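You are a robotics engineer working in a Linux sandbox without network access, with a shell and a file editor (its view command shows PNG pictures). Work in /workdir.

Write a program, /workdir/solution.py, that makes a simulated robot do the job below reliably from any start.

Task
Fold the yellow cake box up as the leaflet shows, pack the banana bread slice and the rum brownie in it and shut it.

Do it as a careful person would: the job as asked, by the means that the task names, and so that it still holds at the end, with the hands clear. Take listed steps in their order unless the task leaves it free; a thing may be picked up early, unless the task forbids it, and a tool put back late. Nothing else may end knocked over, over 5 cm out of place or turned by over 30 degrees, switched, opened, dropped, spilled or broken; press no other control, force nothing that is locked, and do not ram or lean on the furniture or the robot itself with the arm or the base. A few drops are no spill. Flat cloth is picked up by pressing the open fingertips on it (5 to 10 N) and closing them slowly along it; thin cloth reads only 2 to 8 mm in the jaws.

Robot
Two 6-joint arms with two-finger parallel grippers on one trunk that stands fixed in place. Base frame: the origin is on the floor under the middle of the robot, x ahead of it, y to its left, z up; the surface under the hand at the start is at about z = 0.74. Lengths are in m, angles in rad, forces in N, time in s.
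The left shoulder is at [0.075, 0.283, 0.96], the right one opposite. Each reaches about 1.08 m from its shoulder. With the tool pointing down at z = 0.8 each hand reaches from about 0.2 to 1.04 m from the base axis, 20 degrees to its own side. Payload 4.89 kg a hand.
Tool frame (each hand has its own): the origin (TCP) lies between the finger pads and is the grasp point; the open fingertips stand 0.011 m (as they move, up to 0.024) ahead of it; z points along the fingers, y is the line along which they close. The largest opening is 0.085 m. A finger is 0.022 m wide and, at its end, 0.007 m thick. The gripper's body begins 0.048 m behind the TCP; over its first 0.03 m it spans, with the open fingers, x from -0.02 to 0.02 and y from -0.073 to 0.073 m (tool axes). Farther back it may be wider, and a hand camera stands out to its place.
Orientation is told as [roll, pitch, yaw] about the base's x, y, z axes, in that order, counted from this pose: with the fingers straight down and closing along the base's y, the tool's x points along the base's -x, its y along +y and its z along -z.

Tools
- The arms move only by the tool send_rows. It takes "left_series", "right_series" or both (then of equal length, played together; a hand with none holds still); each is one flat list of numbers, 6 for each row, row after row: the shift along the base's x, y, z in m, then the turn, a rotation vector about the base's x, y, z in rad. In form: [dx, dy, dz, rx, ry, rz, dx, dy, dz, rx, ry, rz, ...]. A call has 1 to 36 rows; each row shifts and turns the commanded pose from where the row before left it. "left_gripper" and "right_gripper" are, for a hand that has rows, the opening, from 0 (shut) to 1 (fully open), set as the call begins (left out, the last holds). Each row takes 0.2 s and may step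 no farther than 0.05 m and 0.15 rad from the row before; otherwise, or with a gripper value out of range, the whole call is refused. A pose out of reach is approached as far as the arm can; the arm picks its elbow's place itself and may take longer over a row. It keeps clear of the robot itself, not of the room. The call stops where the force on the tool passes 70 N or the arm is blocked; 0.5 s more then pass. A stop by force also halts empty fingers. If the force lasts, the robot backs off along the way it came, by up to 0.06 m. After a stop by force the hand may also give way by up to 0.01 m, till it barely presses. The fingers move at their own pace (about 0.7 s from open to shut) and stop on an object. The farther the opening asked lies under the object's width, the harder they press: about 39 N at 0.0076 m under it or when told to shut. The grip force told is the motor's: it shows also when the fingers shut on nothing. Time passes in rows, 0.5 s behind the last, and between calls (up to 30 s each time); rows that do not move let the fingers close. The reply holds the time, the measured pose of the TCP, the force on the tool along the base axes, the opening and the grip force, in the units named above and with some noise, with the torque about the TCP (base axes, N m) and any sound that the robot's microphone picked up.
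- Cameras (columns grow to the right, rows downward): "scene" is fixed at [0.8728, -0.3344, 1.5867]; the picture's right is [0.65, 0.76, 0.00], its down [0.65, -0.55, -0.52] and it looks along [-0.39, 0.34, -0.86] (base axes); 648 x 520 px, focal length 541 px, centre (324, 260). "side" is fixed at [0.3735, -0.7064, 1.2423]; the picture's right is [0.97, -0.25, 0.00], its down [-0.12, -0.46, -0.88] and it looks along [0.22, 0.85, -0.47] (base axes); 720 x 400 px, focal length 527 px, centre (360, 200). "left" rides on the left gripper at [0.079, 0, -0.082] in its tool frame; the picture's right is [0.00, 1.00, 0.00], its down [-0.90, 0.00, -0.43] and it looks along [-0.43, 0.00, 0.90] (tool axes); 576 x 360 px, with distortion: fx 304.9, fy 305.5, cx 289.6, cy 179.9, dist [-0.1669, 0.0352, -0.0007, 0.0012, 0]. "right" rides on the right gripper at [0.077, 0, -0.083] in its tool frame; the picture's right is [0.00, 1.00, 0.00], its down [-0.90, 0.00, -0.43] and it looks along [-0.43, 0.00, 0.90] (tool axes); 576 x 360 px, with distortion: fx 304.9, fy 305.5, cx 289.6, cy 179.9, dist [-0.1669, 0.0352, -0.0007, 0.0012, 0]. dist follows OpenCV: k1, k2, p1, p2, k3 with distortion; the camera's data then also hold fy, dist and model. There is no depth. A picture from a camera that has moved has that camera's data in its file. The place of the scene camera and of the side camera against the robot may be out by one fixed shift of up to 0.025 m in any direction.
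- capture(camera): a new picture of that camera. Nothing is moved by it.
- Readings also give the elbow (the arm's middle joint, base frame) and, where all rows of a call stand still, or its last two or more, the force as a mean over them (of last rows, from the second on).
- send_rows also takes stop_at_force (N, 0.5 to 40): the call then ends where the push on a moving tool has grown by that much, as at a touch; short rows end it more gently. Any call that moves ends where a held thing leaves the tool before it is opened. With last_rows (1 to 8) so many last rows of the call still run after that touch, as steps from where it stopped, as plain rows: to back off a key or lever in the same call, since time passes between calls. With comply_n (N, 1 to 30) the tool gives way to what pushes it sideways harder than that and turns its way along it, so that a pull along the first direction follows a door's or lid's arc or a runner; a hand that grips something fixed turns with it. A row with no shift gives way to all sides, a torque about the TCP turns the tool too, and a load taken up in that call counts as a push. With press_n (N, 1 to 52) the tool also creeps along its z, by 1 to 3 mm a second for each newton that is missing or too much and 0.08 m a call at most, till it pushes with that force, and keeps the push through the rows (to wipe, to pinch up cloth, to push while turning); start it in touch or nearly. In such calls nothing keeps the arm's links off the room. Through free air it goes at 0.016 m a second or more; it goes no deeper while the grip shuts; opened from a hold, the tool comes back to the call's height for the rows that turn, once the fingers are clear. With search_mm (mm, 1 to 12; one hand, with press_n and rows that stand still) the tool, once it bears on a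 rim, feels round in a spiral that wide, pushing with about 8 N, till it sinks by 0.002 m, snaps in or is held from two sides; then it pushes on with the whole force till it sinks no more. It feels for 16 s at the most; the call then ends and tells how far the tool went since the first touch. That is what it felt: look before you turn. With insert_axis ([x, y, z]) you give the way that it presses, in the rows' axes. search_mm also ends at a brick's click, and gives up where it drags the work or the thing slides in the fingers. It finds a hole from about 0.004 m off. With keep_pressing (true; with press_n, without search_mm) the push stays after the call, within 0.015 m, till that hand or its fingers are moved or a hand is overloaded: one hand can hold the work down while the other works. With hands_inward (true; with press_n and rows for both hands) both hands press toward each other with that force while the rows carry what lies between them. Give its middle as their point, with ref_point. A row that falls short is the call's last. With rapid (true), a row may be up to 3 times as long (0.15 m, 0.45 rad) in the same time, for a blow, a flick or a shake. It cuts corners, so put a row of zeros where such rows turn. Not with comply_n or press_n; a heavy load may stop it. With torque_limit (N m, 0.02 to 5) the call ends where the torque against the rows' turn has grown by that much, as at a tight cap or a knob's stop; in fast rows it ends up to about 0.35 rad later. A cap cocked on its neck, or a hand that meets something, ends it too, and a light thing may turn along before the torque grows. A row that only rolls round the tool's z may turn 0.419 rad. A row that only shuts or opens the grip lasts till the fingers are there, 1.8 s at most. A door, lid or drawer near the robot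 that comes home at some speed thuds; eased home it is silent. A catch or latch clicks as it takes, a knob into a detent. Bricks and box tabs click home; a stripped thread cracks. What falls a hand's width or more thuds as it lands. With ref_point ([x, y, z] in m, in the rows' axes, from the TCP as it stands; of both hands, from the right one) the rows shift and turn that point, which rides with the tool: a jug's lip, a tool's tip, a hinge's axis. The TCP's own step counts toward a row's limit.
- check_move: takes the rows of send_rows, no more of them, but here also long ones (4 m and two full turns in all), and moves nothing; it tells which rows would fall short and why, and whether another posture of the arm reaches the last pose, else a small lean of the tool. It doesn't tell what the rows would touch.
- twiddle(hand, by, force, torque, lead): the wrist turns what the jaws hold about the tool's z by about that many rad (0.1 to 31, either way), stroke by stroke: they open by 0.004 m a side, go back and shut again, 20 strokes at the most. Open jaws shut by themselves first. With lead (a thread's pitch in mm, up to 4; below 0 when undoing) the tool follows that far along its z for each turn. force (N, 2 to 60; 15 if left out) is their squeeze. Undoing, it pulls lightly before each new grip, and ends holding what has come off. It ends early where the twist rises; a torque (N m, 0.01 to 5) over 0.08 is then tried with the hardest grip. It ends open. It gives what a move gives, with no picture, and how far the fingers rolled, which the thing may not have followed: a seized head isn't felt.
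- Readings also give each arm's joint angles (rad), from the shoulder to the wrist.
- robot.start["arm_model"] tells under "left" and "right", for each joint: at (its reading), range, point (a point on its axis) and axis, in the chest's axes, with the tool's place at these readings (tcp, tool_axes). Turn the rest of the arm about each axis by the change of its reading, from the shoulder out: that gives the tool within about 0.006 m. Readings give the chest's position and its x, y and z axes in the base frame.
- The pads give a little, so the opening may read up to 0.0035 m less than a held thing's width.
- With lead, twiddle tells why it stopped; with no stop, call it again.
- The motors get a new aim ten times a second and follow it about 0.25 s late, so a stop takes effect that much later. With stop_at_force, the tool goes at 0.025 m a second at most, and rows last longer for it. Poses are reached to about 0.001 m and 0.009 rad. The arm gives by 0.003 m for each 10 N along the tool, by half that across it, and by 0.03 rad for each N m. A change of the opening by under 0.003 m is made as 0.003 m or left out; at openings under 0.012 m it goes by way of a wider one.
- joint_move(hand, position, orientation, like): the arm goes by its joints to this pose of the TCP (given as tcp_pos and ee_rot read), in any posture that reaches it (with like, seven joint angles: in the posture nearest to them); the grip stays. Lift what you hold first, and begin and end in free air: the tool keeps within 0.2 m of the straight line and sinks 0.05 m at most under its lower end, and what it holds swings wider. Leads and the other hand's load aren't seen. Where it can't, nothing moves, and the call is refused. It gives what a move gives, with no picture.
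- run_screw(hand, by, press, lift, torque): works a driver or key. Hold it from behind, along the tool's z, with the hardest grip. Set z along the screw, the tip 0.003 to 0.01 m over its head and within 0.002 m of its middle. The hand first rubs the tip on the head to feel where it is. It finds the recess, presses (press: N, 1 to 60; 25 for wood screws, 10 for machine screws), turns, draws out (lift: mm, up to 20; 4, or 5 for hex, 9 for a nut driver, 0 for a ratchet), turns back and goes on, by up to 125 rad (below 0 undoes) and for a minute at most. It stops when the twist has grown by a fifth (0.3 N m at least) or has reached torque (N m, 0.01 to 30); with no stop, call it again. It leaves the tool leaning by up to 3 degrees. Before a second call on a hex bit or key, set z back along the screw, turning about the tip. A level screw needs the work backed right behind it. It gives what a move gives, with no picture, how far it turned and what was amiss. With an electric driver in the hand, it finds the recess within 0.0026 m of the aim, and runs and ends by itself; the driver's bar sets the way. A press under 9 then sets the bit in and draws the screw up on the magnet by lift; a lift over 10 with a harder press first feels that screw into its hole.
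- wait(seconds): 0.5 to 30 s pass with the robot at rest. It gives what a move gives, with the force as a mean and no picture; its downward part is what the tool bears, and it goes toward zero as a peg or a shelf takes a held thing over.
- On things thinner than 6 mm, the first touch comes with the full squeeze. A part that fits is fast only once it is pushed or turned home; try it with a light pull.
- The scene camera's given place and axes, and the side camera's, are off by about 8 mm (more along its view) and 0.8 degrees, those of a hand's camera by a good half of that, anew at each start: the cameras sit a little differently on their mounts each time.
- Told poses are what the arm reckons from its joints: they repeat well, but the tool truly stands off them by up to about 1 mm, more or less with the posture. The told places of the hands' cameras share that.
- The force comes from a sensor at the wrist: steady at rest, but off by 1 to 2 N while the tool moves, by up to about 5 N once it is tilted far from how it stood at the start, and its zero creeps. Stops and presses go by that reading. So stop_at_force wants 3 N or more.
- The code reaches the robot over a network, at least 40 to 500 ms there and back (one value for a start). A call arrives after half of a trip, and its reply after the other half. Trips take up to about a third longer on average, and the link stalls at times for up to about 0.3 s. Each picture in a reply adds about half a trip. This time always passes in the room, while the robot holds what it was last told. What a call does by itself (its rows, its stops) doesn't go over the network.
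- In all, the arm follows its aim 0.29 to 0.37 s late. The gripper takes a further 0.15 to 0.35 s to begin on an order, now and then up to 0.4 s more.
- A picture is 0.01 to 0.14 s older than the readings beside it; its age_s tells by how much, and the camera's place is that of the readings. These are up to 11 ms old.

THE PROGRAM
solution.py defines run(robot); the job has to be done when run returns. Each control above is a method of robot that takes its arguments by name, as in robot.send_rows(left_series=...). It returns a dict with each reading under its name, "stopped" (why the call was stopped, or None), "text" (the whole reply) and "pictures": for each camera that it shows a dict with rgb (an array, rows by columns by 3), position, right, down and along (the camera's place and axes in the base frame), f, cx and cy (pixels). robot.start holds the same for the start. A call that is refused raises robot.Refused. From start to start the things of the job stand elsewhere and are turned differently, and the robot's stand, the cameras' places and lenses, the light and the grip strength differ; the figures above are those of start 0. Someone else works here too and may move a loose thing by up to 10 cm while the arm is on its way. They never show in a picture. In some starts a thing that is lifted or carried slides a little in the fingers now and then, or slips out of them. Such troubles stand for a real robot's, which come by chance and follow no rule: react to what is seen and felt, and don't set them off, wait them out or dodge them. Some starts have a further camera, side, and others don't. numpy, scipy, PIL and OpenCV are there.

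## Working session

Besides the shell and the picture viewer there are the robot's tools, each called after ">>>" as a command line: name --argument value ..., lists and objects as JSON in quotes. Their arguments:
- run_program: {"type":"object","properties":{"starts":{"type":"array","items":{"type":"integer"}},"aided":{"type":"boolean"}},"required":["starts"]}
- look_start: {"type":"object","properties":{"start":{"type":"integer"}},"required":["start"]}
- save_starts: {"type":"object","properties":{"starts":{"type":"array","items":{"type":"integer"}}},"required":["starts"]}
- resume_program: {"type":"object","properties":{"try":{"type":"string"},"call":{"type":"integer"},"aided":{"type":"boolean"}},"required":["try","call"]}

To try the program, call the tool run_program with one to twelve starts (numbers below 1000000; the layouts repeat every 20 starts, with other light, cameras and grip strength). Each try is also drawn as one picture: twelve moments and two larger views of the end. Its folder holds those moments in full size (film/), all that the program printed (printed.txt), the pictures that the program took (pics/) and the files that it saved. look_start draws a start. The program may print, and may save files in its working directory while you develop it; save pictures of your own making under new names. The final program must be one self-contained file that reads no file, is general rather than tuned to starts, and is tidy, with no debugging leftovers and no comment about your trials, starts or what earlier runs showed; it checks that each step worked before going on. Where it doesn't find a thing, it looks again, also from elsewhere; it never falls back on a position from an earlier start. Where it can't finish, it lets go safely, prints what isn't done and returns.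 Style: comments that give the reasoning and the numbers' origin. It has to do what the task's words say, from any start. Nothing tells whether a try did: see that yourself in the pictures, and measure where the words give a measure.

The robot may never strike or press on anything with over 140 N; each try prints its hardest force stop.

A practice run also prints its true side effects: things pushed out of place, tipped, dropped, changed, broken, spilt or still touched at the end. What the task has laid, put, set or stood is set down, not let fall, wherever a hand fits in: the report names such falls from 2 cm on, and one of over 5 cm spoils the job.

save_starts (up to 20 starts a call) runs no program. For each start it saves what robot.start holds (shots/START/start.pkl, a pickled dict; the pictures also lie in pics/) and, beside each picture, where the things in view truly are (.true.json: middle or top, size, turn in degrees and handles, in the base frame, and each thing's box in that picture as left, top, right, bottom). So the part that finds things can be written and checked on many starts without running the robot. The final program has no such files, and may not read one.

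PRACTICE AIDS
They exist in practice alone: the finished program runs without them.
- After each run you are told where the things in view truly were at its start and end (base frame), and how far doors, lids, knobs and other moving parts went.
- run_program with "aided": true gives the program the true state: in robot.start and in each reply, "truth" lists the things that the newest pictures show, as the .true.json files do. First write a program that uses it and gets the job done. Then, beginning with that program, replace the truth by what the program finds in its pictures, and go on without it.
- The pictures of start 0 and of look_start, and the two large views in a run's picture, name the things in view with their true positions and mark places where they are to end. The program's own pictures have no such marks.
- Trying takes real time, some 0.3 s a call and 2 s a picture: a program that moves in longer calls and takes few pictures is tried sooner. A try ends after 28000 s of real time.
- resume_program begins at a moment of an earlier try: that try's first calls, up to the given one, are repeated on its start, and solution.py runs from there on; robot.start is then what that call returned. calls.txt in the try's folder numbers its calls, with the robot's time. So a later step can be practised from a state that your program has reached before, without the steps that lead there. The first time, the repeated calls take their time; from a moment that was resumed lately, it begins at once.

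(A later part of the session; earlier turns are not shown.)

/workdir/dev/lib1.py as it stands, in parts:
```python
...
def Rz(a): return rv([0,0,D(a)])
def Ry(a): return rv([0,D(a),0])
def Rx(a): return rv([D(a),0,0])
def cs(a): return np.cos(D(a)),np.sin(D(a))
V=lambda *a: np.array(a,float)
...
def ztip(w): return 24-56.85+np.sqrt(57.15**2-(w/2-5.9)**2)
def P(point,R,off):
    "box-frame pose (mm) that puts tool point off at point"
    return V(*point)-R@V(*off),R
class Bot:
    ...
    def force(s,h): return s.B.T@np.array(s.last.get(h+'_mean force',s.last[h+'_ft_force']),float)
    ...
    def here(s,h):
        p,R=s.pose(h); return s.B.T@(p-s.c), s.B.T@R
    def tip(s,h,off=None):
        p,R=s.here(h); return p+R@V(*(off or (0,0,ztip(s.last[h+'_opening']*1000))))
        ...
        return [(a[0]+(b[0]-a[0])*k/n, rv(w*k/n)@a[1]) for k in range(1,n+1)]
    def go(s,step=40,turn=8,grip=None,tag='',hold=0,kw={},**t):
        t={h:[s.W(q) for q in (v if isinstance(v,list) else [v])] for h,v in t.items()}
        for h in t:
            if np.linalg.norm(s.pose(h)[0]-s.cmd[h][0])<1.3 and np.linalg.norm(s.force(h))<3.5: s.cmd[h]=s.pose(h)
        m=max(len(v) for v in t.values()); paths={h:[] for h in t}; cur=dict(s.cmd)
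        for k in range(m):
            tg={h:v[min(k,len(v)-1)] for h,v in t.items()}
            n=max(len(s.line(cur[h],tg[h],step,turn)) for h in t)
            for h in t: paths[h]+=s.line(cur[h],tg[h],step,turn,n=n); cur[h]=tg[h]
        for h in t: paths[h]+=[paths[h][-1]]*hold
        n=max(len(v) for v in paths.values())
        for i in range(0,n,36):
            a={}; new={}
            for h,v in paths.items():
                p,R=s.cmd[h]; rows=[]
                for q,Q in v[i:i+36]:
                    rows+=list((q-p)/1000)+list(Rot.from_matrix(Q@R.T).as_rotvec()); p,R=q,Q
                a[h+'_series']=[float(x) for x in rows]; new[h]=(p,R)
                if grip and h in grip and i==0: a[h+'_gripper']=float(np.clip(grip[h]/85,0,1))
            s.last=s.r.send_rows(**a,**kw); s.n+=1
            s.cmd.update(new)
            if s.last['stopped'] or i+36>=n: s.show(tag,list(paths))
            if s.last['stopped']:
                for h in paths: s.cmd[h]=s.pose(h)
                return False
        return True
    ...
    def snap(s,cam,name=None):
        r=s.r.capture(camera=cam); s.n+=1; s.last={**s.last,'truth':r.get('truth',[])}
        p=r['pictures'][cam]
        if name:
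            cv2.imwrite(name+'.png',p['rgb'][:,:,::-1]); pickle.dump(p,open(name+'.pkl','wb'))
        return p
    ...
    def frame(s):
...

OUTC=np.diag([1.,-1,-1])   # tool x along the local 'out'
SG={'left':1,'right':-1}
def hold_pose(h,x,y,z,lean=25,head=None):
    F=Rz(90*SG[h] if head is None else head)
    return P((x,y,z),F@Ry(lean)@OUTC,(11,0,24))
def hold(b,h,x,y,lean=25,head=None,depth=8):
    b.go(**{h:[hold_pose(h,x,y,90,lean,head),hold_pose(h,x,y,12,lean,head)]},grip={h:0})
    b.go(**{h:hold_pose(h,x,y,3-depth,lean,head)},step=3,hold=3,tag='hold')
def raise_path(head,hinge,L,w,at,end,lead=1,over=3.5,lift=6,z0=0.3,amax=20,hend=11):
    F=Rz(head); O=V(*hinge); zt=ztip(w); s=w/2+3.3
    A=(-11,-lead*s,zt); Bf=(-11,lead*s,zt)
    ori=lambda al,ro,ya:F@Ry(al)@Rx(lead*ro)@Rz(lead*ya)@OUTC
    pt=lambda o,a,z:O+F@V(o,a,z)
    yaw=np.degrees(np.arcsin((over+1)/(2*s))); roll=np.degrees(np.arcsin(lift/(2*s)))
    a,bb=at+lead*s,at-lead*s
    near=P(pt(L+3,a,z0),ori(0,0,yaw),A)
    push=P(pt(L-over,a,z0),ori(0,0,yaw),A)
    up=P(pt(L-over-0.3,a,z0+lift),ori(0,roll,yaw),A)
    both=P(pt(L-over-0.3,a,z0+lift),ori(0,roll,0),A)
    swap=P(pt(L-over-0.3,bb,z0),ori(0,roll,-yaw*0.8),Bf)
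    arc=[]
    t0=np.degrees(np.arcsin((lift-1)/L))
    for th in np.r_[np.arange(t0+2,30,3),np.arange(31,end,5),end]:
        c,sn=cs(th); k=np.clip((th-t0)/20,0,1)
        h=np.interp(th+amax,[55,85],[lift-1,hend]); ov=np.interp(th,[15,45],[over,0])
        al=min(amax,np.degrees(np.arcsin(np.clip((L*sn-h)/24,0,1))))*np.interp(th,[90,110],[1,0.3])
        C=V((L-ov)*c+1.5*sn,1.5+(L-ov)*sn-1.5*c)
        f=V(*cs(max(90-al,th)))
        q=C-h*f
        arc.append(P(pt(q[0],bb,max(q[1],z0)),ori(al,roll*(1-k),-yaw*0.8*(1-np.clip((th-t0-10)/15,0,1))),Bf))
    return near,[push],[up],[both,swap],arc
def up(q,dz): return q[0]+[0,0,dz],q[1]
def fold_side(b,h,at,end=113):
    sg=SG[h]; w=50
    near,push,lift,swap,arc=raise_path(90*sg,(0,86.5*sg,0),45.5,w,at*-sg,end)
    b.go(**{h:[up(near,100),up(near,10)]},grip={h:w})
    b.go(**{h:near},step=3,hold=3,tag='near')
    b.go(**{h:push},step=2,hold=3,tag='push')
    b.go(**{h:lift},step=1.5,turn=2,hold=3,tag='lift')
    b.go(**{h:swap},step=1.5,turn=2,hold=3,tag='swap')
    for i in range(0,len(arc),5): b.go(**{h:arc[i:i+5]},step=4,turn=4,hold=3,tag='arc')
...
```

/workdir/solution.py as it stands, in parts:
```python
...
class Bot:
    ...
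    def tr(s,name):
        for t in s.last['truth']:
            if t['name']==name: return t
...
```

View /workdir/v/a.png

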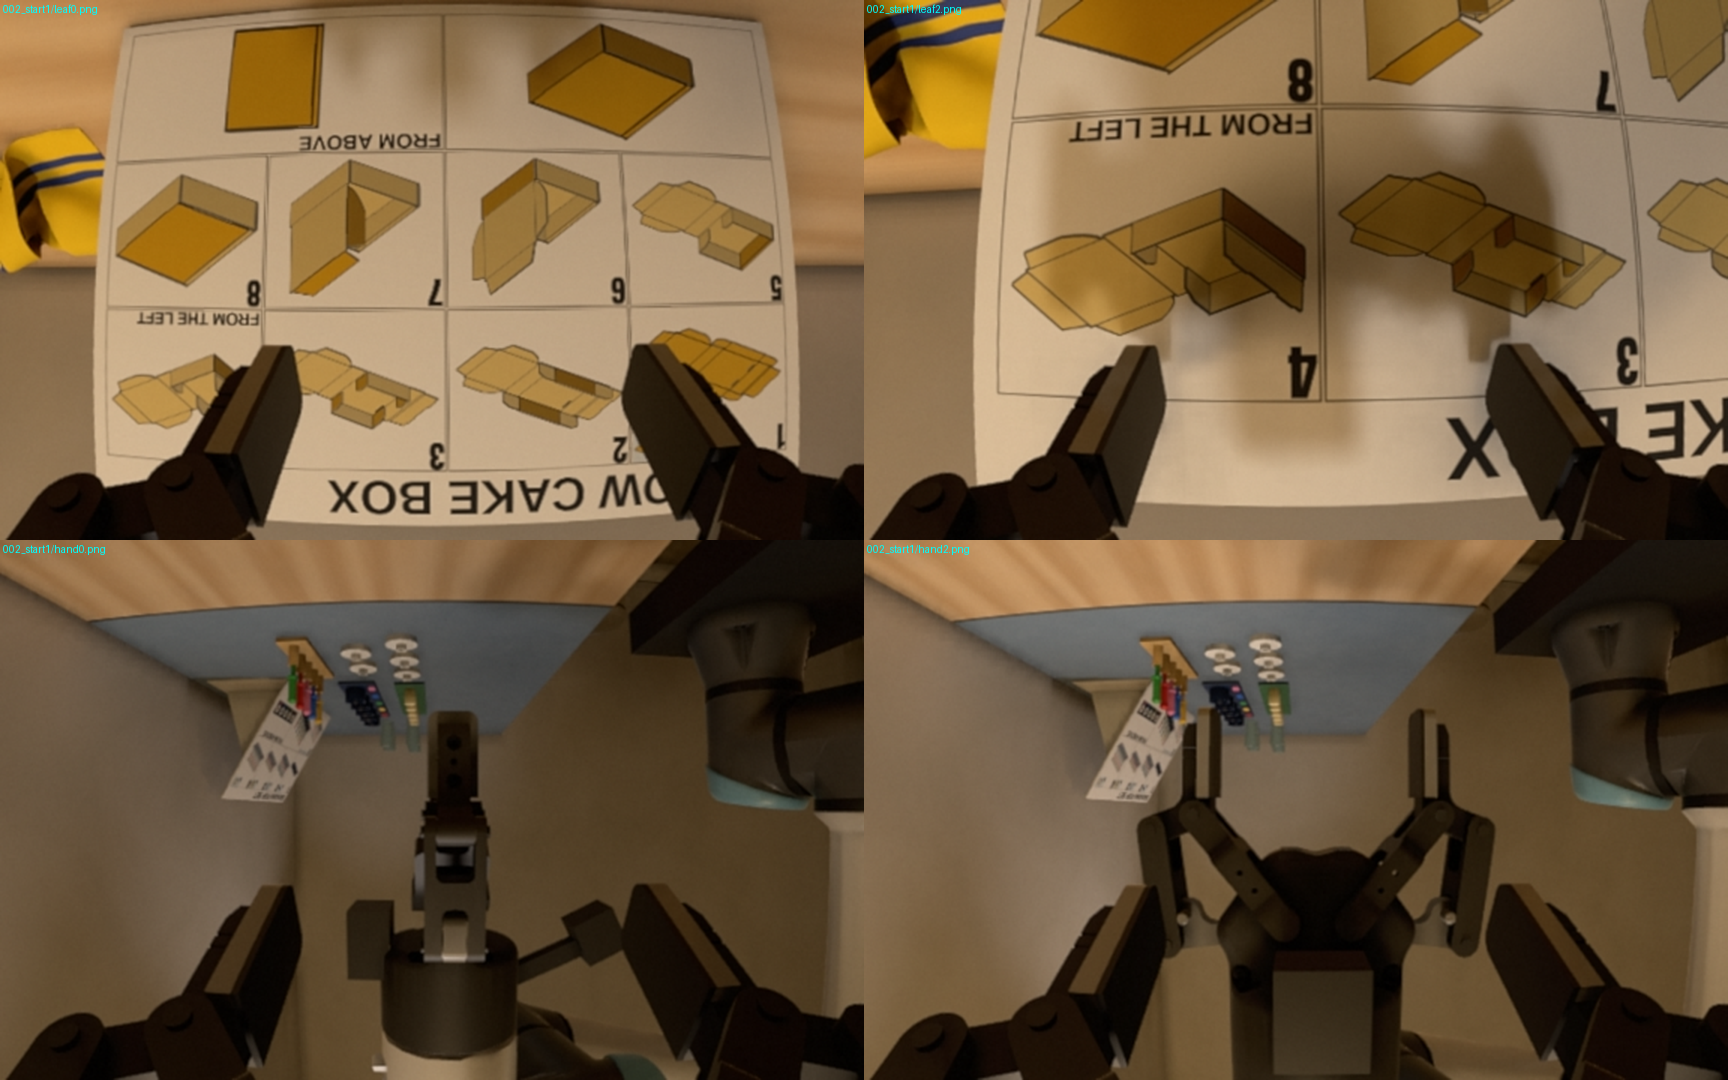

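View /workdir/v/blank.png

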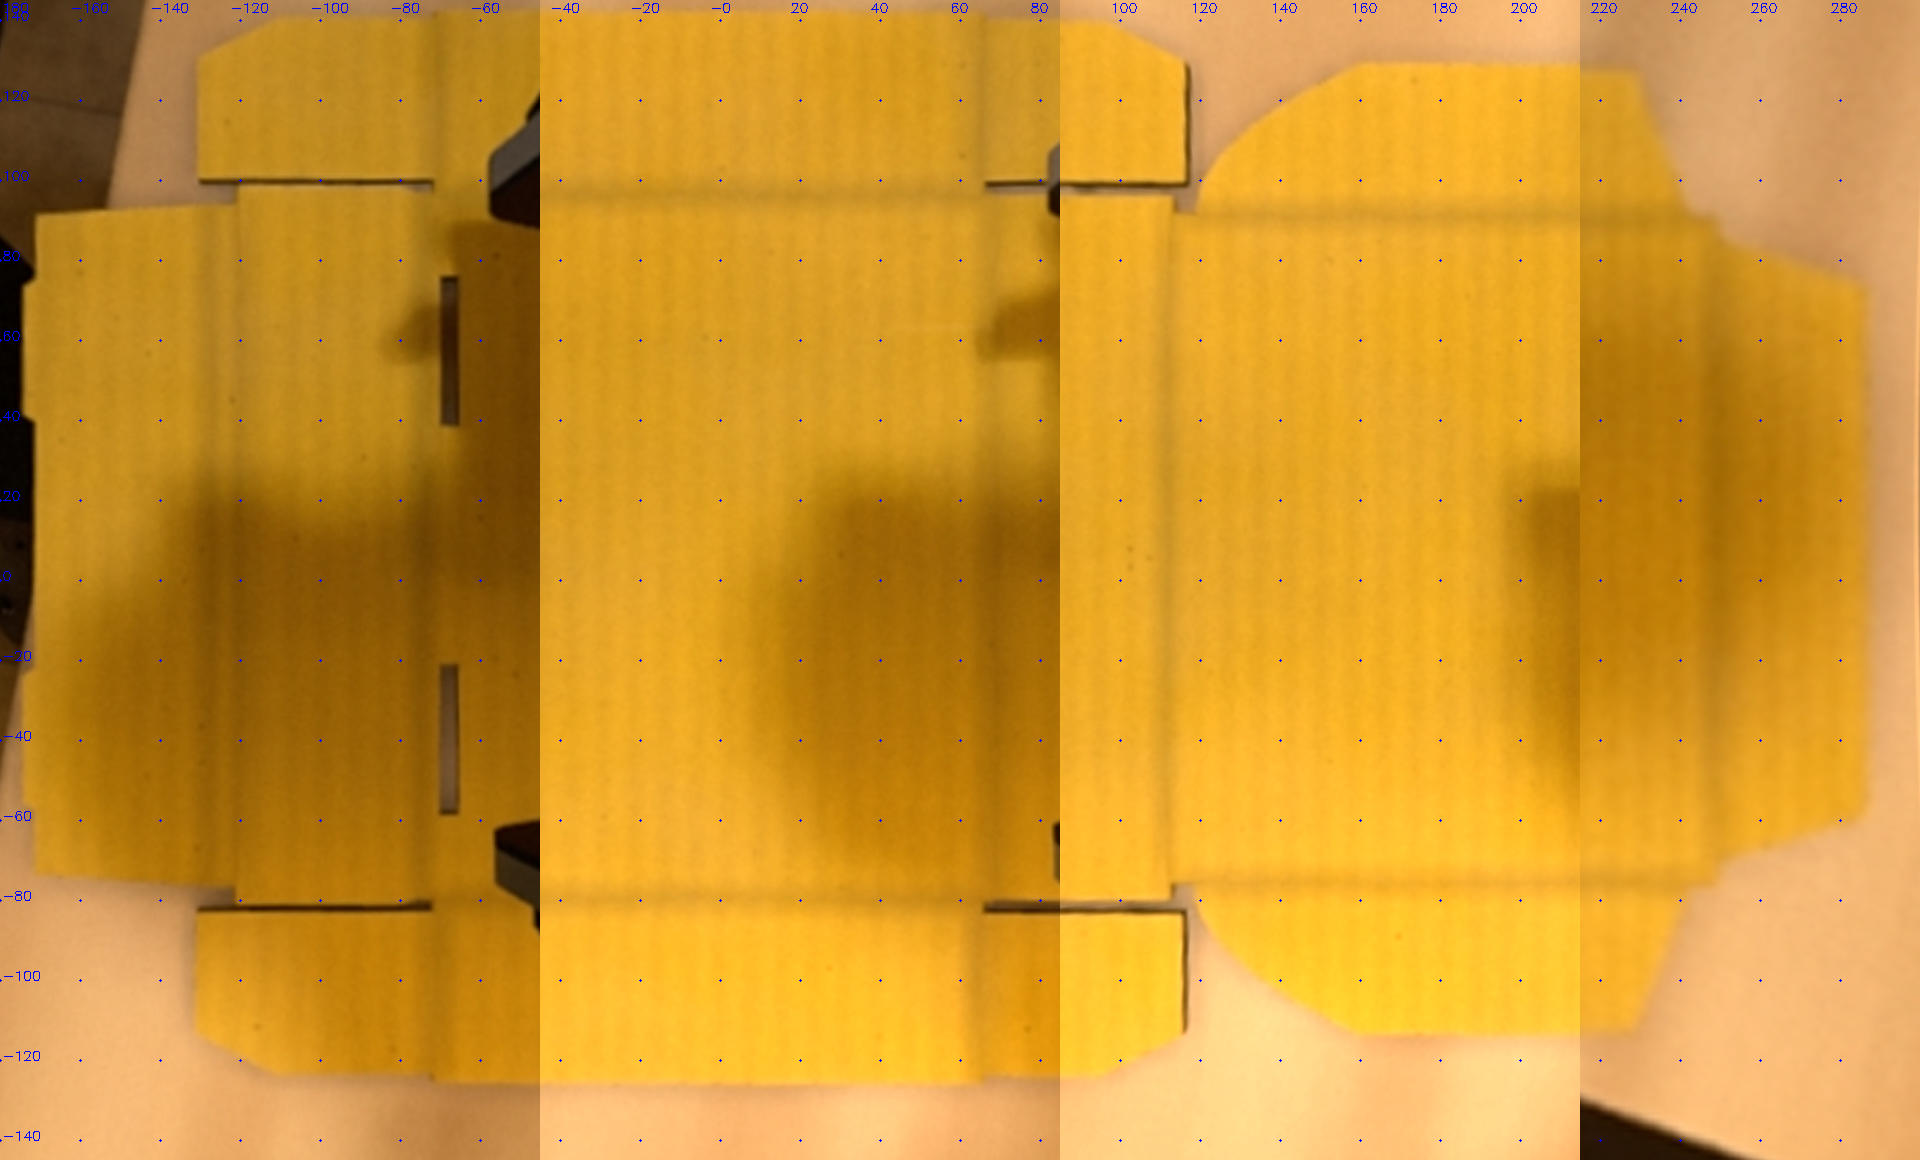

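```bash
cd /workdir && cut -c1-210 runs/007_start0/printed.txt | head -40; echo; cut -c1-210 runs/009_start7/printed.txt | head -24; tail -5 runs/009_start7/calls.txt | cut -c1-200
```

```text
frame [0.4896 0.0011 0.74  ] -0.7171668349229052
[1 3s] over l tip=(-0.8 30.3 119.9) e=(-0.9 0.2 -0.1) r=0.01 F=(0.3 0.2 1.2) op=0.0/32
[1 3s] over r tip=(-11.7 -153.0 116.2) e=(0.9 -0.2 -0.8) r=0.00 F=(-0.5 0.9 0.2) op=50.4/0
[2 5s] near l tip=(-0.4 30.5 15.2) e=(-0.4 0.5 0.2) r=0.00 F=(0.6 -0.4 0.8) op=0.0/31
[2 5s] near r tip=(-12.5 -151.4 8.7) e=(0.0 -0.6 -0.3) r=0.00 F=(0.0 0.5 -0.8) op=50.4/0
[3 8s] hold l tip=(-0.7 30.4 7.0) e=(-0.7 0.5 9.9) r=0.00 F=(-5.7 0.9 27.4) op=0.0/29
[4 10s] down r tip=(-12.6 -151.1 -2.1) e=(-0.1 -0.3 0.6) r=0.00 F=(-0.2 1.0 0.3) op=50.4/0
push RS -0.0 A [ -40.2 -131.     0.9] B [  16.3 -134.6    0.8] F [ 0.5  6.8 -3.2] rad 6.8 tan -3.2 [0.49, 0.001, 0.741] 0
roll RS 5.3 A [ -40.4 -130.6    5. ] B [  15.9 -134.1    0.1] F [0.7 5.9 1.2] rad 5.8 tan 1.7 [0.49, 0.001, 0.741] 0
yaw RS 5.0 A [ -40.2 -130.6    4.9] B [  16.2 -130.8   -0. ] F [-0.4  6.  -0.3] rad 6.0 tan 0.3 [0.49, 0.001, 0.741] 0
yaw RS 5.0 A [ -39.9 -133.3    5. ] B [  16.4 -130.7   -0.1] F [ 2.1  6.7 -1. ] rad 6.7 tan -0.5 [0.49, 0.002, 0.741] 0
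arc12 RS 8.0 A [ -40.3 -132.4    7.4] B [  16.2 -130.3    4.7] F [0.5 2.7 1.6] rad 2.4 tan 1.9 [0.49, 0.002, 0.741] 0
arc18 RS 12.6 A [ -39.6 -130.6    9.8] B [  17.  -129.1    8.4] F [0.7 7.  2.2] rad 6.3 tan 3.6 [0.49, 0.002, 0.741] 0
arc25 RS 19.5 A [ -39.  -127.7   13.7] B [  17.6 -127.2   13.7] F [ 1.4 10.   0.5] rad 9.3 tan 3.8 [0.491, 0.002, 0.741] 0
arc35 RS 27.9 A [ -39.1 -124.2   19.7] B [  17.5 -124.    19.7] F [ 1.6 16.9 -3.4] rad 16.5 tan 4.9 [0.491, 0.003, 0.741] 0
arc45 RS 39.1 A [ -39.  -119.1   26.7] B [  17.6 -119.    26.8] F [ 1.6 19.8 -9.7] rad 21.5 tan 4.9 [0.491, 0.003, 0.741] 0
rel RS 17.2 A [ -38.9 -132.4    6.5] B [  17.7 -132.2    6.5] F [ 0.8 -0.1 -0.4] rad -0.0 tan -0.4 [0.491, 0.003, 0.741] 0
60 RS 38.6 A [ -39.8 -105.5   27.7] B [  16.8 -105.5   27.8] F [0.9 4.5 0.9] rad 3.0 tan 3.5 [0.491, 0.016, 0.743] 1
rel RS 17.5 A [ -40.2 -135.3   19.9] B [  16.4 -135.3   20. ] F [ 1.1  0.4 -0.9] rad 0.7 tan -0.8 [0.491, 0.016, 0.741] 0
90 RS 17.5 A [-40.8 -88.7  35.9] B [ 15.8 -88.7  35.6] F [ 0.2  0.9 -0.7] rad 1.1 tan -0.4 [0.491, 0.016, 0.741] 0
rel RS 17.5 A [ -41.5 -135.    20.4] B [  15.1 -135.1   20.4] F [ 0.3 -0.  -0.8] rad 0.2 tan -0.8 [0.491, 0.016, 0.741] 0
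105 RS 17.5 A [-41.8 -79.7  34.9] B [ 14.8 -79.7  34.8] F [0.9 0.6 0. ] rad 0.6 tan 0.2 [0.491, 0.016, 0.741] 0
rel RS 17.5 A [ -42.5 -136.1   20.6] B [  14.1 -136.2   20.8] F [ 1.1  0.2 -0.6] rad 0.3 tan -0.5 [0.491, 0.016, 0.741] 0
120 RS 17.5 A [-43.4 -71.7  32.7] B [ 13.2 -71.8  32.7] F [ 0.6  0.3 -0.4] rad 0.4 tan -0.3 [0.491, 0.016, 0.741] 0
rel RS 17.5 A [ -43.9 -135.9   20.7] B [  12.7 -136.    20.9] F [ 0.3  0.1 -0.2] rad 0.2 tan -0.2 [0.491, 0.016, 0.741] 0
135 RS 17.5 A [-44.3 -65.7  27.6] B [ 12.3 -65.8  27.7] F [ 0.1 -0.2 -1.2] rad 0.1 tan -1.2 [0.491, 0.016, 0.741] 0
rel RS 17.5 A [ -45.4 -137.    20.7] B [  11.2 -137.1   21.2] F [ 0.6  0.1 -0.5] rad 0.2 tan -0.4 [0.491, 0.016, 0.741] 0
wait RS 17.5 A [ -45.4 -137.    20.8] B [  11.2 -137.1   21.3] F [ 0.7  0.1 -0.5] rad 0.2 tan -0.4 [0.491, 0.016, 0.741] 0
wait RS 17.5 A [ -45.4 -137.    20.8] B [  11.2 -137.1   21.3] F [ 0.7  0.1 -0.4] rad 0.2 tan -0.4 [0.491, 0.016, 0.741] 0
wait RS 17.5 A [ -45.4 -137.    20.8] B [  11.2 -137.1   21.3] F [ 0.7  0.  -0.4] rad 0.2 tan -0.4 [0.491, 0.016, 0.741] 0

frame [560.3  -6.7 740. ] 2.82
[4] hold l tip=(0 30 7) e=(0.3 -0.4 7.3) F=(-4.6 0.2 16.5) op=0/23 | 
[6] near r tip=(1 -149 1) e=(-0.0 -0.4 0.4) F=(0.2 -0.4 0.9) op=50/0 | 
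[7] push r tip=(1 -144 1) e=(0.4 -2.5 0.5) F=(0.1 -7.0 3.0) op=50/0 | 
[8] lift r tip=(1 -142 3) e=(-0.3 -0.5 -0.1) F=(1.5 -1.7 -0.3) op=50/0 | 
[9] swap r tip=(-1 -143 4) e=(0.3 -2.2 0.3) F=(1.5 -7.6 -0.7) op=50/0 | 
[10] arc r tip=(-1 -140 6) e=(0.0 -2.5 -0.6) F=(1.0 -9.1 -2.9) op=50/0 | RS=12 box=[ 1.  2. -0.],-1,0
[11] arc r tip=(0 -132 18) e=(0.1 -0.1 0.4) F=(1.4 -2.0 -1.2) op=50/0 | RS=5 box=[ 1.  2. -0.],-1,0
[12] arc r tip=(-1 -117 27) e=(-0.4 0.1 -0.3) F=(1.6 -1.5 -0.7) op=50/0 | box=[ 1.  2. -0.],-1,0
[13] arc r tip=(1 -101 32) e=(0.7 0.1 0.0) F=(1.2 -0.6 -0.9) op=50/0 | box=[ 1.  2. -0.],-1,0
[14] arc r tip=(0 -93 34) e=(0.0 -0.1 0.3) F=(1.2 -1.2 -0.5) op=50/0 | box=[ 1.  2. -0.],-1,0
[15] rel r tip=(-0 -113 28) e=(-0.1 -0.1 -0.2) F=(1.3 0.4 -0.9) op=50/0 | box=[ 1.  2. -0.],-1,0
[16] to 110 r tip=(0 -87 33) e=(-0.0 0.0 0.0) F=(0.9 -1.4 -0.2) op=50/0 | box=[ 1.  2. -0.],-1,0
[17] rel r tip=(-0 -106 31) e=(-0.1 0.4 -0.2) F=(1.2 -0.7 -0.1) op=50/0 | box=[ 1.  2. -0.],-1,0
[18] to 120 r tip=(-0 -82 31) e=(-0.3 -0.1 0.0) F=(0.9 -0.5 0.3) op=50/0 | box=[ 1.  2. -0.],-1,0
[19] rel r tip=(-0 -101 32) e=(-0.2 -0.0 0.0) F=(1.5 -0.6 -0.6) op=50/0 | box=[ 1.  2. -0.],-1,0
16 36.1 s send_rows
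17 39.0 s send_rows
18 42.0 s send_rows
19 45.0 s send_rows
20 45.1 s capture
```

```bash
cd /workdir && python - <<'E'
s=open('dev/lib1.py').read()
s=s[:s.index('OUTC=')]
s+='''
OUTC=np.diag([1.,-1,-1])   # tool x along the local 'out'
SG={'left':1,'right':-1}
def up(q,dz): return q[0]+[0,0,dz],q[1]
def lean_pose(p,head,lean):
    return P(p,Rz(head)@Ry(lean)@OUTC,(11,0,24))
def hold(b,h,x,y,lean=25,head=None,force=25):
    head=90*SG[h] if head is None else head
    q=lean_pose((x,y,3),head,lean)
    b.go(**{h:[up(q,90),up(q,10)]},grip={h:0})
    b.go(**{h:up(q,-1)},step=4)
    b.go(**{h:up(q,-1)},hold=6,tag='hold',kw=dict(press_n=force,keep_pressing=True,insert_axis=[0,0,-1]),still=True)
def free(b,h,dz=90):
    b.cmd[h]=b.pose(h); b.go(**{h:up(b.here(h),dz)},step=30)
class Scoop:
    def __init__(s,head,hinge,L,w=50,lead=1,flip=False):
        s.F=Rz(head); s.O=V(*hinge); s.L=L; s.w=w; s.lead=lead; s.flip=flip; s.s=w/2+3.3; s.z=0
    def pose(s,o,z,al,roll,yaw,fin):
        "fin=+1 first finger, -1 second; roll lifts the first finger, yaw leads with it"
        k=s.lead; R=s.F@Ry(al)@Rx(k*roll)@Rz(k*yaw)@OUTC
        p,R=P(s.O+s.F@V(o,fin*k*s.s,z+s.z),R,(-11,-fin*k*s.s,ztip(s.w)))
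        return p,(R@Rz(180) if s.flip else R)
    def near(s,z): return s.pose(s.L+4,z,-5,-1,7,1)
    def start(s,over=3.5,lift=6):
        L=s.L; roll=np.degrees(np.arcsin(lift/(2*s.s))); s.roll=roll; s.lift=lift; s.over=over
        o=[s.pose(L+4-(4+over)*k,-0.5,-5,-1,7,1) for k in (0.3,0.6,0.8,1)]
        o+=[s.pose(L-over-0.4*k,-0.5+(lift+0.2)*k,-5,-1+(roll+1)*k,7,1) for k in np.linspace(0,1,6)[1:]]
        o+=[s.pose(L-over-0.4,lift-0.3,-5*k,roll,7*k,1) for k in (0.66,0.33,0)]
        o+=[s.pose(L-over-0.4,-0.3,0,roll,-6*k,-1) for k in (0.33,0.66,1)]
        return o
    def at(s,th,amax=20,hend=11):
        L=s.L; h0=s.lift-1; t0=np.degrees(np.arcsin(h0/L)); c,sn=cs(th)
        al=min(amax,np.degrees(np.arcsin(np.clip((L*sn-h0)/26,0,1))))*np.interp(th,[80,110],[1,0.4])
        h=np.interp(th+amax,[62,88],[h0,hend]); ov=np.interp(th+al,[45,65],[s.over,0])
        C=V((L-ov)*c+1.5*sn,1.5+(L-ov)*sn-1.5*c); q=C-h*V(*cs(max(90-al,th)))
        rise=L*sn-h0
        return s.pose(q[0],max(q[1],-0.3),al,s.roll*np.interp(rise,[2,14],[1,0]),-6*np.interp(rise,[14,26],[1,0]),-1)
    def arc(s,a,b,**k):
        t=[a]
        while t[-1]<b: t.append(min(b,t[-1]+np.degrees(np.interp(t[-1],[20,50],[2,4.5])/s.L)))
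        return [s.at(x,**k) for x in t[1:]]
def scoop(b,h,S,**k):
    b.go(**{h:[up(S.near(0),100),S.near(8)]},grip={h:S.w})
    b.go(**{h:S.near(-2)},step=3,hold=3,tag='table')
    dz=b.here(h)[0][2]-S.near(0)[0][2]; print('table at',round(dz,2)); S.z=dz
    st=S.start(**k)
    b.go(**{h:st[:4]},hold=2,tag='push'); b.go(**{h:st[4:9]},hold=2,tag='lift'); b.go(**{h:st[9:]},hold=2,tag='swap')
    return np.degrees(np.arcsin((S.lift-1)/S.L))
'''
s=s.replace("def go(s,step=40,turn=8,grip=None,tag='',hold=0,kw={},**t):","def go(s,step=40,turn=8,grip=None,tag='',hold=0,kw={},still=False,**t):")
s=s.replace("                a[h+'_series']=[float(x) for x in rows]","                a[h+'_series']=[0.0 if still else float(x) for x in rows]")
open('dev/lib2.py','w').write(s)
E
cat > dev/e5.py <<'E'
def run(robot):
    b=Bot(robot); b.frame(); b.snap('side')
    S=Scoop(-90,(0,-86.5,0),45.5)
    b.go(right=up(S.near(0),120),left=up(lean_pose((0,25,3),90,25),120),grip={'left':0,'right':50})
    hold(b,'left',0,25)
    t=scoop(b,'right',S)
    for e in (15,30,45,60,80,100):
        b.go(right=S.arc(t,e),hold=2,tag=f'arc{e}'); t=e
    print('left',b.force('left'),b.tip('left',(11,0,24)))
    for e in (108,114,120):
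        b.go(right=S.at(t-35),step=4,hold=2,tag='rel')
        b.go(right=S.arc(t-35,e),hold=2,tag=f'arc{e}'); t=e
    b.go(right=S.at(t-35),step=4,hold=2,tag='rel')
    print(b.last['text'][:1500])
    b.snap('side','side'); b.snap('right','r')
E
cat dev/lib2.py dev/e5.py > solution.py
```

```text
(no output)
```

>>> run_program --starts '[7]' --aided true

```text
start 7: the program ran to its end; ended at 50 s after 25 calls; force stops 0; side effects: cake box is still touched; cake box right side is still touched; picture: runs/013_start7/film.png
truly, at the start (base frame, m): yellow cake box middle [0.56, -0.007, 0.741], turned -87.0 degrees; banana bread slice middle [0.641, 0.279, 0.757], turned -108.0 degrees; yellow cake box inside top [0.562, -0.006, 0.743], turned -87.0 degrees; rum brownie middle [0.61, -0.298, 0.758], turned 121.0 degrees; white cake board middle [0.61, -0.298, 0.744], turned 117.0 degrees; yellow cake box right back ear middle [0.659, -0.111, 0.741], turned to 0.0 degrees (shut 90.0, open 0.0); yellow cake box right side middle [0.566, -0.116, 0.741], turned to 0.0 degrees (shut 90.0, open 0.0); yellow cake box right lid wing middle [0.751, -0.096, 0.741], turned to 0.0 degrees (shut 90.0, open 0.0); yellow cake box right front ear middle [0.469, -0.12, 0.741], turned to -0.0 degrees (shut 90.0, open 0.0); yellow cake box left side middle [0.555, 0.102, 0.741], turned to 0.0 degrees (shut 90.0, open 0.0); yellow cake box left front ear middle [0.458, 0.098, 0.741], turned to -0.0 degrees (shut 90.0, open 0.0); yellow cake box left back ear middle [0.649, 0.107, 0.741], turned to 0.0 degrees (shut 90.0, open 0.0); green cake board middle [0.641, 0.279, 0.744], turned -104.0 degrees; yellow cake box back wall middle [0.655, -0.002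, 0.741], turned to -0.0 degrees (shut 90.0, open 0.0); yellow cake box front wall middle [0.466, -0.011, 0.741], turned to -0.0 degrees (shut 90.0, open 0.0); yellow cake box lid middle [0.743, 0.002, 0.741], turned to 0.0 degrees (shut 90.0, open 0.0)
truly, at the end (base frame, m): yellow cake box middle [0.561, -0.006, 0.741], turned -87.0 degrees; banana bread slice middle [0.641, 0.279, 0.757], turned -108.0 degrees; yellow cake box inside top [0.563, -0.006, 0.743], turned -87.0 degrees; rum brownie middle [0.61, -0.298, 0.758], turned 121.0 degrees; yellow cake box right side middle [0.566, -0.095, 0.764], turned to 84.5 degrees (shut 90.0, open 0.0); yellow cake box left side middle [0.556, 0.103, 0.741], turned to 0.0 degrees (shut 90.0, open 0.0); yellow cake box right back ear middle [0.659, -0.09, 0.764], turned to 0.0 degrees (shut 90.0, open 0.0); yellow cake box back wall middle [0.656, -0.001, 0.741], turned to 0.0 degrees (shut 90.0, open 0.0); yellow cake box right front ear middle [0.469, -0.099, 0.764], turned to 0.0 degrees (shut 90.0, open 0.0); yellow cake box front wall middle [0.467, -0.011, 0.741], turned to -0.0 degrees (shut 90.0, open 0.0); yellow cake box wall top middle [0.441, -0.012, 0.742], turned to -0.0 degrees (shut 90.0, open 0.0); yellow cake box left back ear middle [0.65, 0.107, 0.742], turned to 0.0 degrees (shut 90.0, open 0.0); yellow cake box left front ear middle [0.459, 0.098, 0.742], turned to -0.0 degrees (shut 90.0, open 0.0); yellow cake box inner wall middle [0.416, -0.013, 0.742], turned to -0.0 degrees (shut 90.0, open 0.0); yellow cake box lid middle [0.744, 0.003, 0.742], turned to -0.0 degrees (shut 90.0, open 0.0); yellow cake box right lid wing middle [0.752, -0.096, 0.742], turned to -0.0 degrees (shut 90.0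, open 0.0)
truly, parts that move: yellow cake box right back ear turns from 90 (shut) to 0 (open) degrees: 0 at the start, 0 to 0 on the way, 0 at the end; yellow cake box right side turns from 90 (shut) to 0 (open) degrees: 0 at the start, 0 to 118.8 on the way, 84.5 at the end; yellow cake box right lid wing turns from 90 (shut) to 0 (open) degrees: 0 at the start, 0 to 0 on the way, -0 at the end; yellow cake box right front ear turns from 90 (shut) to 0 (open) degrees: -0 at the start, -0 to -0 on the way, 0 at the end; yellow cake box left side turns from 90 (shut) to 0 (open) degrees: 0 at the start, 0 to 0 on the way, 0 at the end; yellow cake box left front ear turns from 90 (shut) to 0 (open) degrees: -0 at the start, -0 to -0 on the way, -0 at the end; yellow cake box left back ear turns from 90 (shut) to 0 (open) degrees: 0 at the start, 0 to 0 on the way, 0 at the end; yellow cake box back wall turns from 90 (shut) to 0 (open) degrees: -0 at the start, -0 to -0 on the way, 0 at the end
frame [560.3  -6.7 740. ] 2.82
[5] hold l tip=(0 15 7) e=(0.2 0.2 0.2) F=(-6.2 1.2 21.8) op=0/24 | 
[7] table r tip=(1 -150 1) e=(-0.2 -0.1 1.4) F=(0.1 -0.5 5.6) op=50/1 | 
table at -0.65
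[8] push r tip=(2 -145 1) e=(0.1 -2.5 0.7) F=(-0.1 -10.9 3.7) op=50/0 | 
[9] lift r tip=(2 -145 4) e=(0.4 -2.3 0.0) F=(1.8 -9.1 -0.3) op=50/0 | RS=7
[10] swap r tip=(-1 -144 3) e=(0.1 -2.3 0.7) F=(1.9 -8.0 2.1) op=50/0 | RS=8
[11] arc15 r tip=(-1 -142 3) e=(0.3 -1.7 -0.1) F=(1.9 -6.2 -0.9) op=50/0 | RS=14
[12] arc30 r tip=(-0 -137 11) e=(0.5 -1.7 -0.9) F=(1.6 -7.5 -3.1) op=50/0 | RS=27
[13] arc45 r tip=(-0 -129 22) e=(-0.3 -0.5 -0.8) F=(2.8 -4.3 -4.5) op=50/0 | RS=43
[14] arc60 r tip=(1 -119 28) e=(0.4 -1.5 0.9) F=(0.4 -5.8 -0.6) op=50/1 | RS=57
[15] arc80 r tip=(0 -106 31) e=(0.2 -1.1 0.2) F=(2.4 -5.7 -0.2) op=50/1 | RS=77
[16] arc100 r tip=(0 -94 33) e=(-0.1 -0.9 0.5) F=(2.3 -5.1 0.1) op=50/0 | RS=97
left [-5.9  1.2 24. ] [ 0.8 25.8  2.4]
[17] rel r tip=(1 -113 28) e=(0.5 0.6 0.0) F=(1.7 -1.1 -0.9) op=50/0 | RS=65
[18] arc108 r tip=(-1 -90 33) e=(-0.7 -1.5 0.3) F=(0.0 -4.7 -0.6) op=50/0 | RS=104
[19] rel r tip=(-0 -109 30) e=(-0.5 -0.4 0.7) F=(1.9 -1.1 -0.9) op=50/0 | RS=72
[20] arc114 r tip=(1 -86 32) e=(0.5 -1.0 0.3) F=(1.9 -4.3 2.2) op=50/0 | RS=111
[21] rel r tip=(0 -106 30) e=(0.2 -0.7 -0.3) F=(1.0 -1.4 -0.8) op=50/0 | RS=77
[22] arc120 r tip=(1 -82 30) e=(0.7 0.0 0.2) F=(1.4 -4.3 2.4) op=50/0 | RS=119
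[23] rel r tip=(0 -101 31) e=(0.4 0.5 -0.5) F=(1.4 -1.8 -0.7) op=50/0 | RS=85
clock: 49.2
left_tcp_pos: [0.5601, 0.0193, 0.7688]
left_ee_rot: [0.005, -0.438, -1.524]
left_ft_force: [-5.2, 0.8, 23.5]
left_mean force: [-5.05, 0.96, 23.63]
left_still pressing with: 25
left_wrist_torque: [0.16, -0.04, 0.11]
left_opening: 0.0
left_grip_force: 22.8
left_joint angles: [0.309, 0.637, 0.0, 1.937, 2.742, 1.162, -1.18]
left_elbow: [0.2989, 0.3368, 1.3021]
right_tcp_pos: [0.566, -0.114, 0.7912]
right_ee_rot: [0.002, -0.31, 1.62]
right_ft_force: [2.0, -1.8, -0.5]
right_mean force: [1.48, -1.74, -0.74]
right_wrist_torque: [0.08, 0.24, 0.07]
right_opening: 0.0504
right_grip_force: 0.1
right_joint angles: [0.185, 0.513, 0.0, 1.983, 2.538, 1.262, -1.428]
right_elbow: [0.2642, -0.3751, 1.33]
right joints allow a turn about the tool's z of: [4.363, -1.571]
chest position: [-0.0004, 0.0002, 0.9603]
chest axes: [[1.0, 0.0, 0.0005], [0.0, 1.0, 0.0], [-0.0005, 0.0, 1.0]]
```

```bash
cd /workdir && tail -6 runs/013_start7/calls.txt && cat > dev/e6.py <<'E'
def run(robot):
    b=Bot(robot); b.snap('side'); b.frame()
    S=Scoop(-90,(0,-86.5,0),45.5); S.start(); S.z=-0.65
    b.go(right=S.at(55),step=4,hold=2,tag='rel'); print(b.tr('yellow cake box right side')['now'])
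    b.last={**b.last,**robot.wait(seconds=10)}; print(b.tr('yellow cake box right side')['now'])
    for e,hd in ((120,2),(120,25),(128,2),(136,2),(144,2)):
        b.go(right=S.arc(55,e),hold=hd,tag=f'arc{e}')
        b.go(right=S.arc(55,e)[::-1],hold=2,tag='rel'); print(b.tr('yellow cake box right side')['now'])
    b.snap('side','side')
E
cat dev/lib2.py dev/e6.py > solution.py
```

```text
20 41.5 s send_rows
21 44.0 s send_rows
22 46.8 s send_rows
23 49.2 s send_rows
24 49.3 s capture
25 49.6 s capture
```

>>> resume_program --try "013_start7" --call 23 --aided true

```text
start 7: the program ran to its end; ended at 107 s after 15 calls; force stops 0; side effects: cake box is still touched; picture: runs/014_start7/film.png
truly, at the start (base frame, m): yellow cake box middle [0.56, -0.007, 0.741], turned -87.0 degrees; banana bread slice middle [0.641, 0.279, 0.757], turned -108.0 degrees; yellow cake box inside top [0.562, -0.006, 0.743], turned -87.0 degrees; rum brownie middle [0.61, -0.298, 0.758], turned 121.0 degrees; white cake board middle [0.61, -0.298, 0.744], turned 117.0 degrees; yellow cake box right back ear middle [0.659, -0.111, 0.741], turned to 0.0 degrees (shut 90.0, open 0.0); yellow cake box right side middle [0.566, -0.116, 0.741], turned to 0.0 degrees (shut 90.0, open 0.0); yellow cake box right lid wing middle [0.751, -0.096, 0.741], turned to 0.0 degrees (shut 90.0, open 0.0); yellow cake box right front ear middle [0.469, -0.12, 0.741], turned to -0.0 degrees (shut 90.0, open 0.0); yellow cake box left side middle [0.555, 0.102, 0.741], turned to 0.0 degrees (shut 90.0, open 0.0); yellow cake box left front ear middle [0.458, 0.098, 0.741], turned to -0.0 degrees (shut 90.0, open 0.0); yellow cake box left back ear middle [0.649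, 0.107, 0.741], turned to 0.0 degrees (shut 90.0, open 0.0); green cake board middle [0.641, 0.279, 0.744], turned -104.0 degrees; yellow cake box back wall middle [0.655, -0.002, 0.741], turned to -0.0 degrees (shut 90.0, open 0.0); yellow cake box front wall middle [0.466, -0.011, 0.741], turned to -0.0 degrees (shut 90.0, open 0.0); yellow cake box lid middle [0.743, 0.002, 0.741], turned to 0.0 degrees (shut 90.0, open 0.0)
truly, at the end (base frame, m): yellow cake box middle [0.562, -0.006, 0.741], turned -87.0 degrees; banana bread slice middle [0.641, 0.279, 0.757], turned -108.0 degrees; yellow cake box inside top [0.564, -0.006, 0.743], turned -87.0 degrees; rum brownie middle [0.61, -0.298, 0.758], turned 121.0 degrees; yellow cake box right side middle [0.566, -0.097, 0.764], turned to 79.0 degrees (shut 90.0, open 0.0); yellow cake box left side middle [0.557, 0.103, 0.741], turned to 0.0 degrees (shut 90.0, open 0.0); yellow cake box back wall middle [0.656, -0.002, 0.741], turned to 0.0 degrees (shut 90.0, open 0.0); yellow cake box right back ear middle [0.66, -0.093, 0.763], turned to -1.1 degrees (shut 90.0, open 0.0); yellow cake box front wall middle [0.468, -0.011, 0.741], turned to -0.0 degrees (shut 90.0, open 0.0); yellow cake box right front ear middle [0.47, -0.102, 0.764], turned to -1.0 degrees (shut 90.0, open 0.0); yellow cake box wall top middle [0.442, -0.012, 0.742], turned to -0.0 degrees (shut 90.0, open 0.0); yellow cake box left back ear middle [0.65, 0.107, 0.742], turned to 0.0 degrees (shut 90.0, open 0.0); yellow cake box left front ear middle [0.46, 0.098, 0.742], turned to -0.0 degrees (shut 90.0, open 0.0); yellow cake box inner wall middle [0.416, -0.013, 0.742], turned to -0.0 degrees (shut 90.0, open 0.0); white cake board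 middle [0.61, -0.298, 0.744], turned 117.0 degrees; yellow cake box lid middle [0.745, 0.003, 0.742], turned to -0.0 degrees (shut 90.0, open 0.0)
truly, parts that move: yellow cake box right back ear turns from 90 (shut) to 0 (open) degrees: 0 at the start, -7.6 to 0 on the way, -1.1 at the end; yellow cake box right side turns from 90 (shut) to 0 (open) degrees: 0 at the start, 0 to 138.4 on the way, 79 at the end; yellow cake box right lid wing turns from 90 (shut) to 0 (open) degrees: 0 at the start, 0 to 0 on the way, -0 at the end; yellow cake box right front ear turns from 90 (shut) to 0 (open) degrees: -0 at the start, -7.6 to -0 on the way, -1 at the end; yellow cake box left side turns from 90 (shut) to 0 (open) degrees: 0 at the start, 0 to 0 on the way, 0 at the end; yellow cake box left front ear turns from 90 (shut) to 0 (open) degrees: -0 at the start, -0 to -0 on the way, -0 at the end; yellow cake box left back ear turns from 90 (shut) to 0 (open) degrees: 0 at the start, 0 to 0 on the way, 0 at the end; yellow cake box back wall turns from 90 (shut) to 0 (open) degrees: -0 at the start, -0 to -0 on the way, 0 at the end
frame [561.4  -6.3 740. ] 2.84
[2] rel r tip=(0 -122 27) e=(0.1 -0.1 0.5) F=(1.7 -0.4 -0.7) op=50/0 | RS=64
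64.4
64.4
[3] arc120 r tip=(0 -82 30) e=(0.0 -0.4 0.2) F=(0.8 -3.8 0.7) op=50/0 | RS=119
[4] rel r tip=(0 -117 27) e=(0.1 -0.2 -0.2) F=(1.3 -0.4 -0.1) op=50/0 | RS=67
66.8
[6] arc120 r tip=(0 -82 30) e=(0.2 -0.8 0.3) F=(2.0 -4.0 1.2) op=50/0 | RS=118
[7] rel r tip=(-0 -117 27) e=(-0.2 0.3 -0.1) F=(0.7 -0.6 -0.5) op=50/0 | RS=69
69.4
[8] arc128 r tip=(0 -78 28) e=(0.1 -0.9 0.5) F=(0.0 -3.6 2.0) op=50/0 | RS=126
[9] rel r tip=(0 -117 27) e=(0.1 0.1 -0.0) F=(1.4 -0.3 -0.1) op=50/0 | RS=72
71.9
[10] arc136 r tip=(0 -75 25) e=(0.4 -1.1 0.9) F=(0.5 -3.4 3.0) op=50/0 | RS=134
[11] rel r tip=(-0 -118 27) e=(-0.2 -0.2 0.2) F=(1.1 0.0 -0.6) op=50/0 | RS=76
75.7
[12] arc144 r tip=(-0 -73 23) e=(0.1 -1.7 2.0) F=(0.9 -6.5 5.9) op=51/1 | RBE=-8 RFE=-8 RS=138
[13] rel r tip=(-0 -117 27) e=(-0.1 0.3 -0.0) F=(1.4 0.1 -0.7) op=50/0 | RBE=-1 RFE=-1 RS=79
79.0
```

```bash
cd /workdir
cat > dev/e7.py <<'E'
def run(robot):
    b=Bot(robot); b.snap('side'); b.snap('scene'); b.frame(); b.snap('side')
    S=Scoop(90,(0,86.5,0),45.5,lead=-1)
    free(b,'right'); free(b,'left')
    b.go(left=up(S.near(0),120),right=up(lean_pose((0,-15,3),-90,20),120),grip={'right':0,'left':50})
    hold(b,'right',0,-15,20)
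    t=scoop(b,'left',S)
    A=lambda:print('   set',b.tr('yellow cake box left side')['now'])
    b.go(left=S.arc(t,130),hold=1,tag='arc')
    back=lambda:(b.go(left=S.arc(55,130)[::-2]+[S.at(55)],hold=2),A())
    fw=lambda:b.go(left=S.arc(55,130)[::-2][::-1],hold=1,tag='fw')
    back()
    for w in (30,30):
        fw(); robot.wait(seconds=w); back()
    for k in range(4):
        fw(); back()
    b.snap('side','side')
E
cat dev/lib2.py dev/e7.py > solution.py; tail -3 runs/014_start7/calls.txt
```

```text
36 102.4 s send_rows
37 106.8 s send_rows
38 107.0 s capture
```

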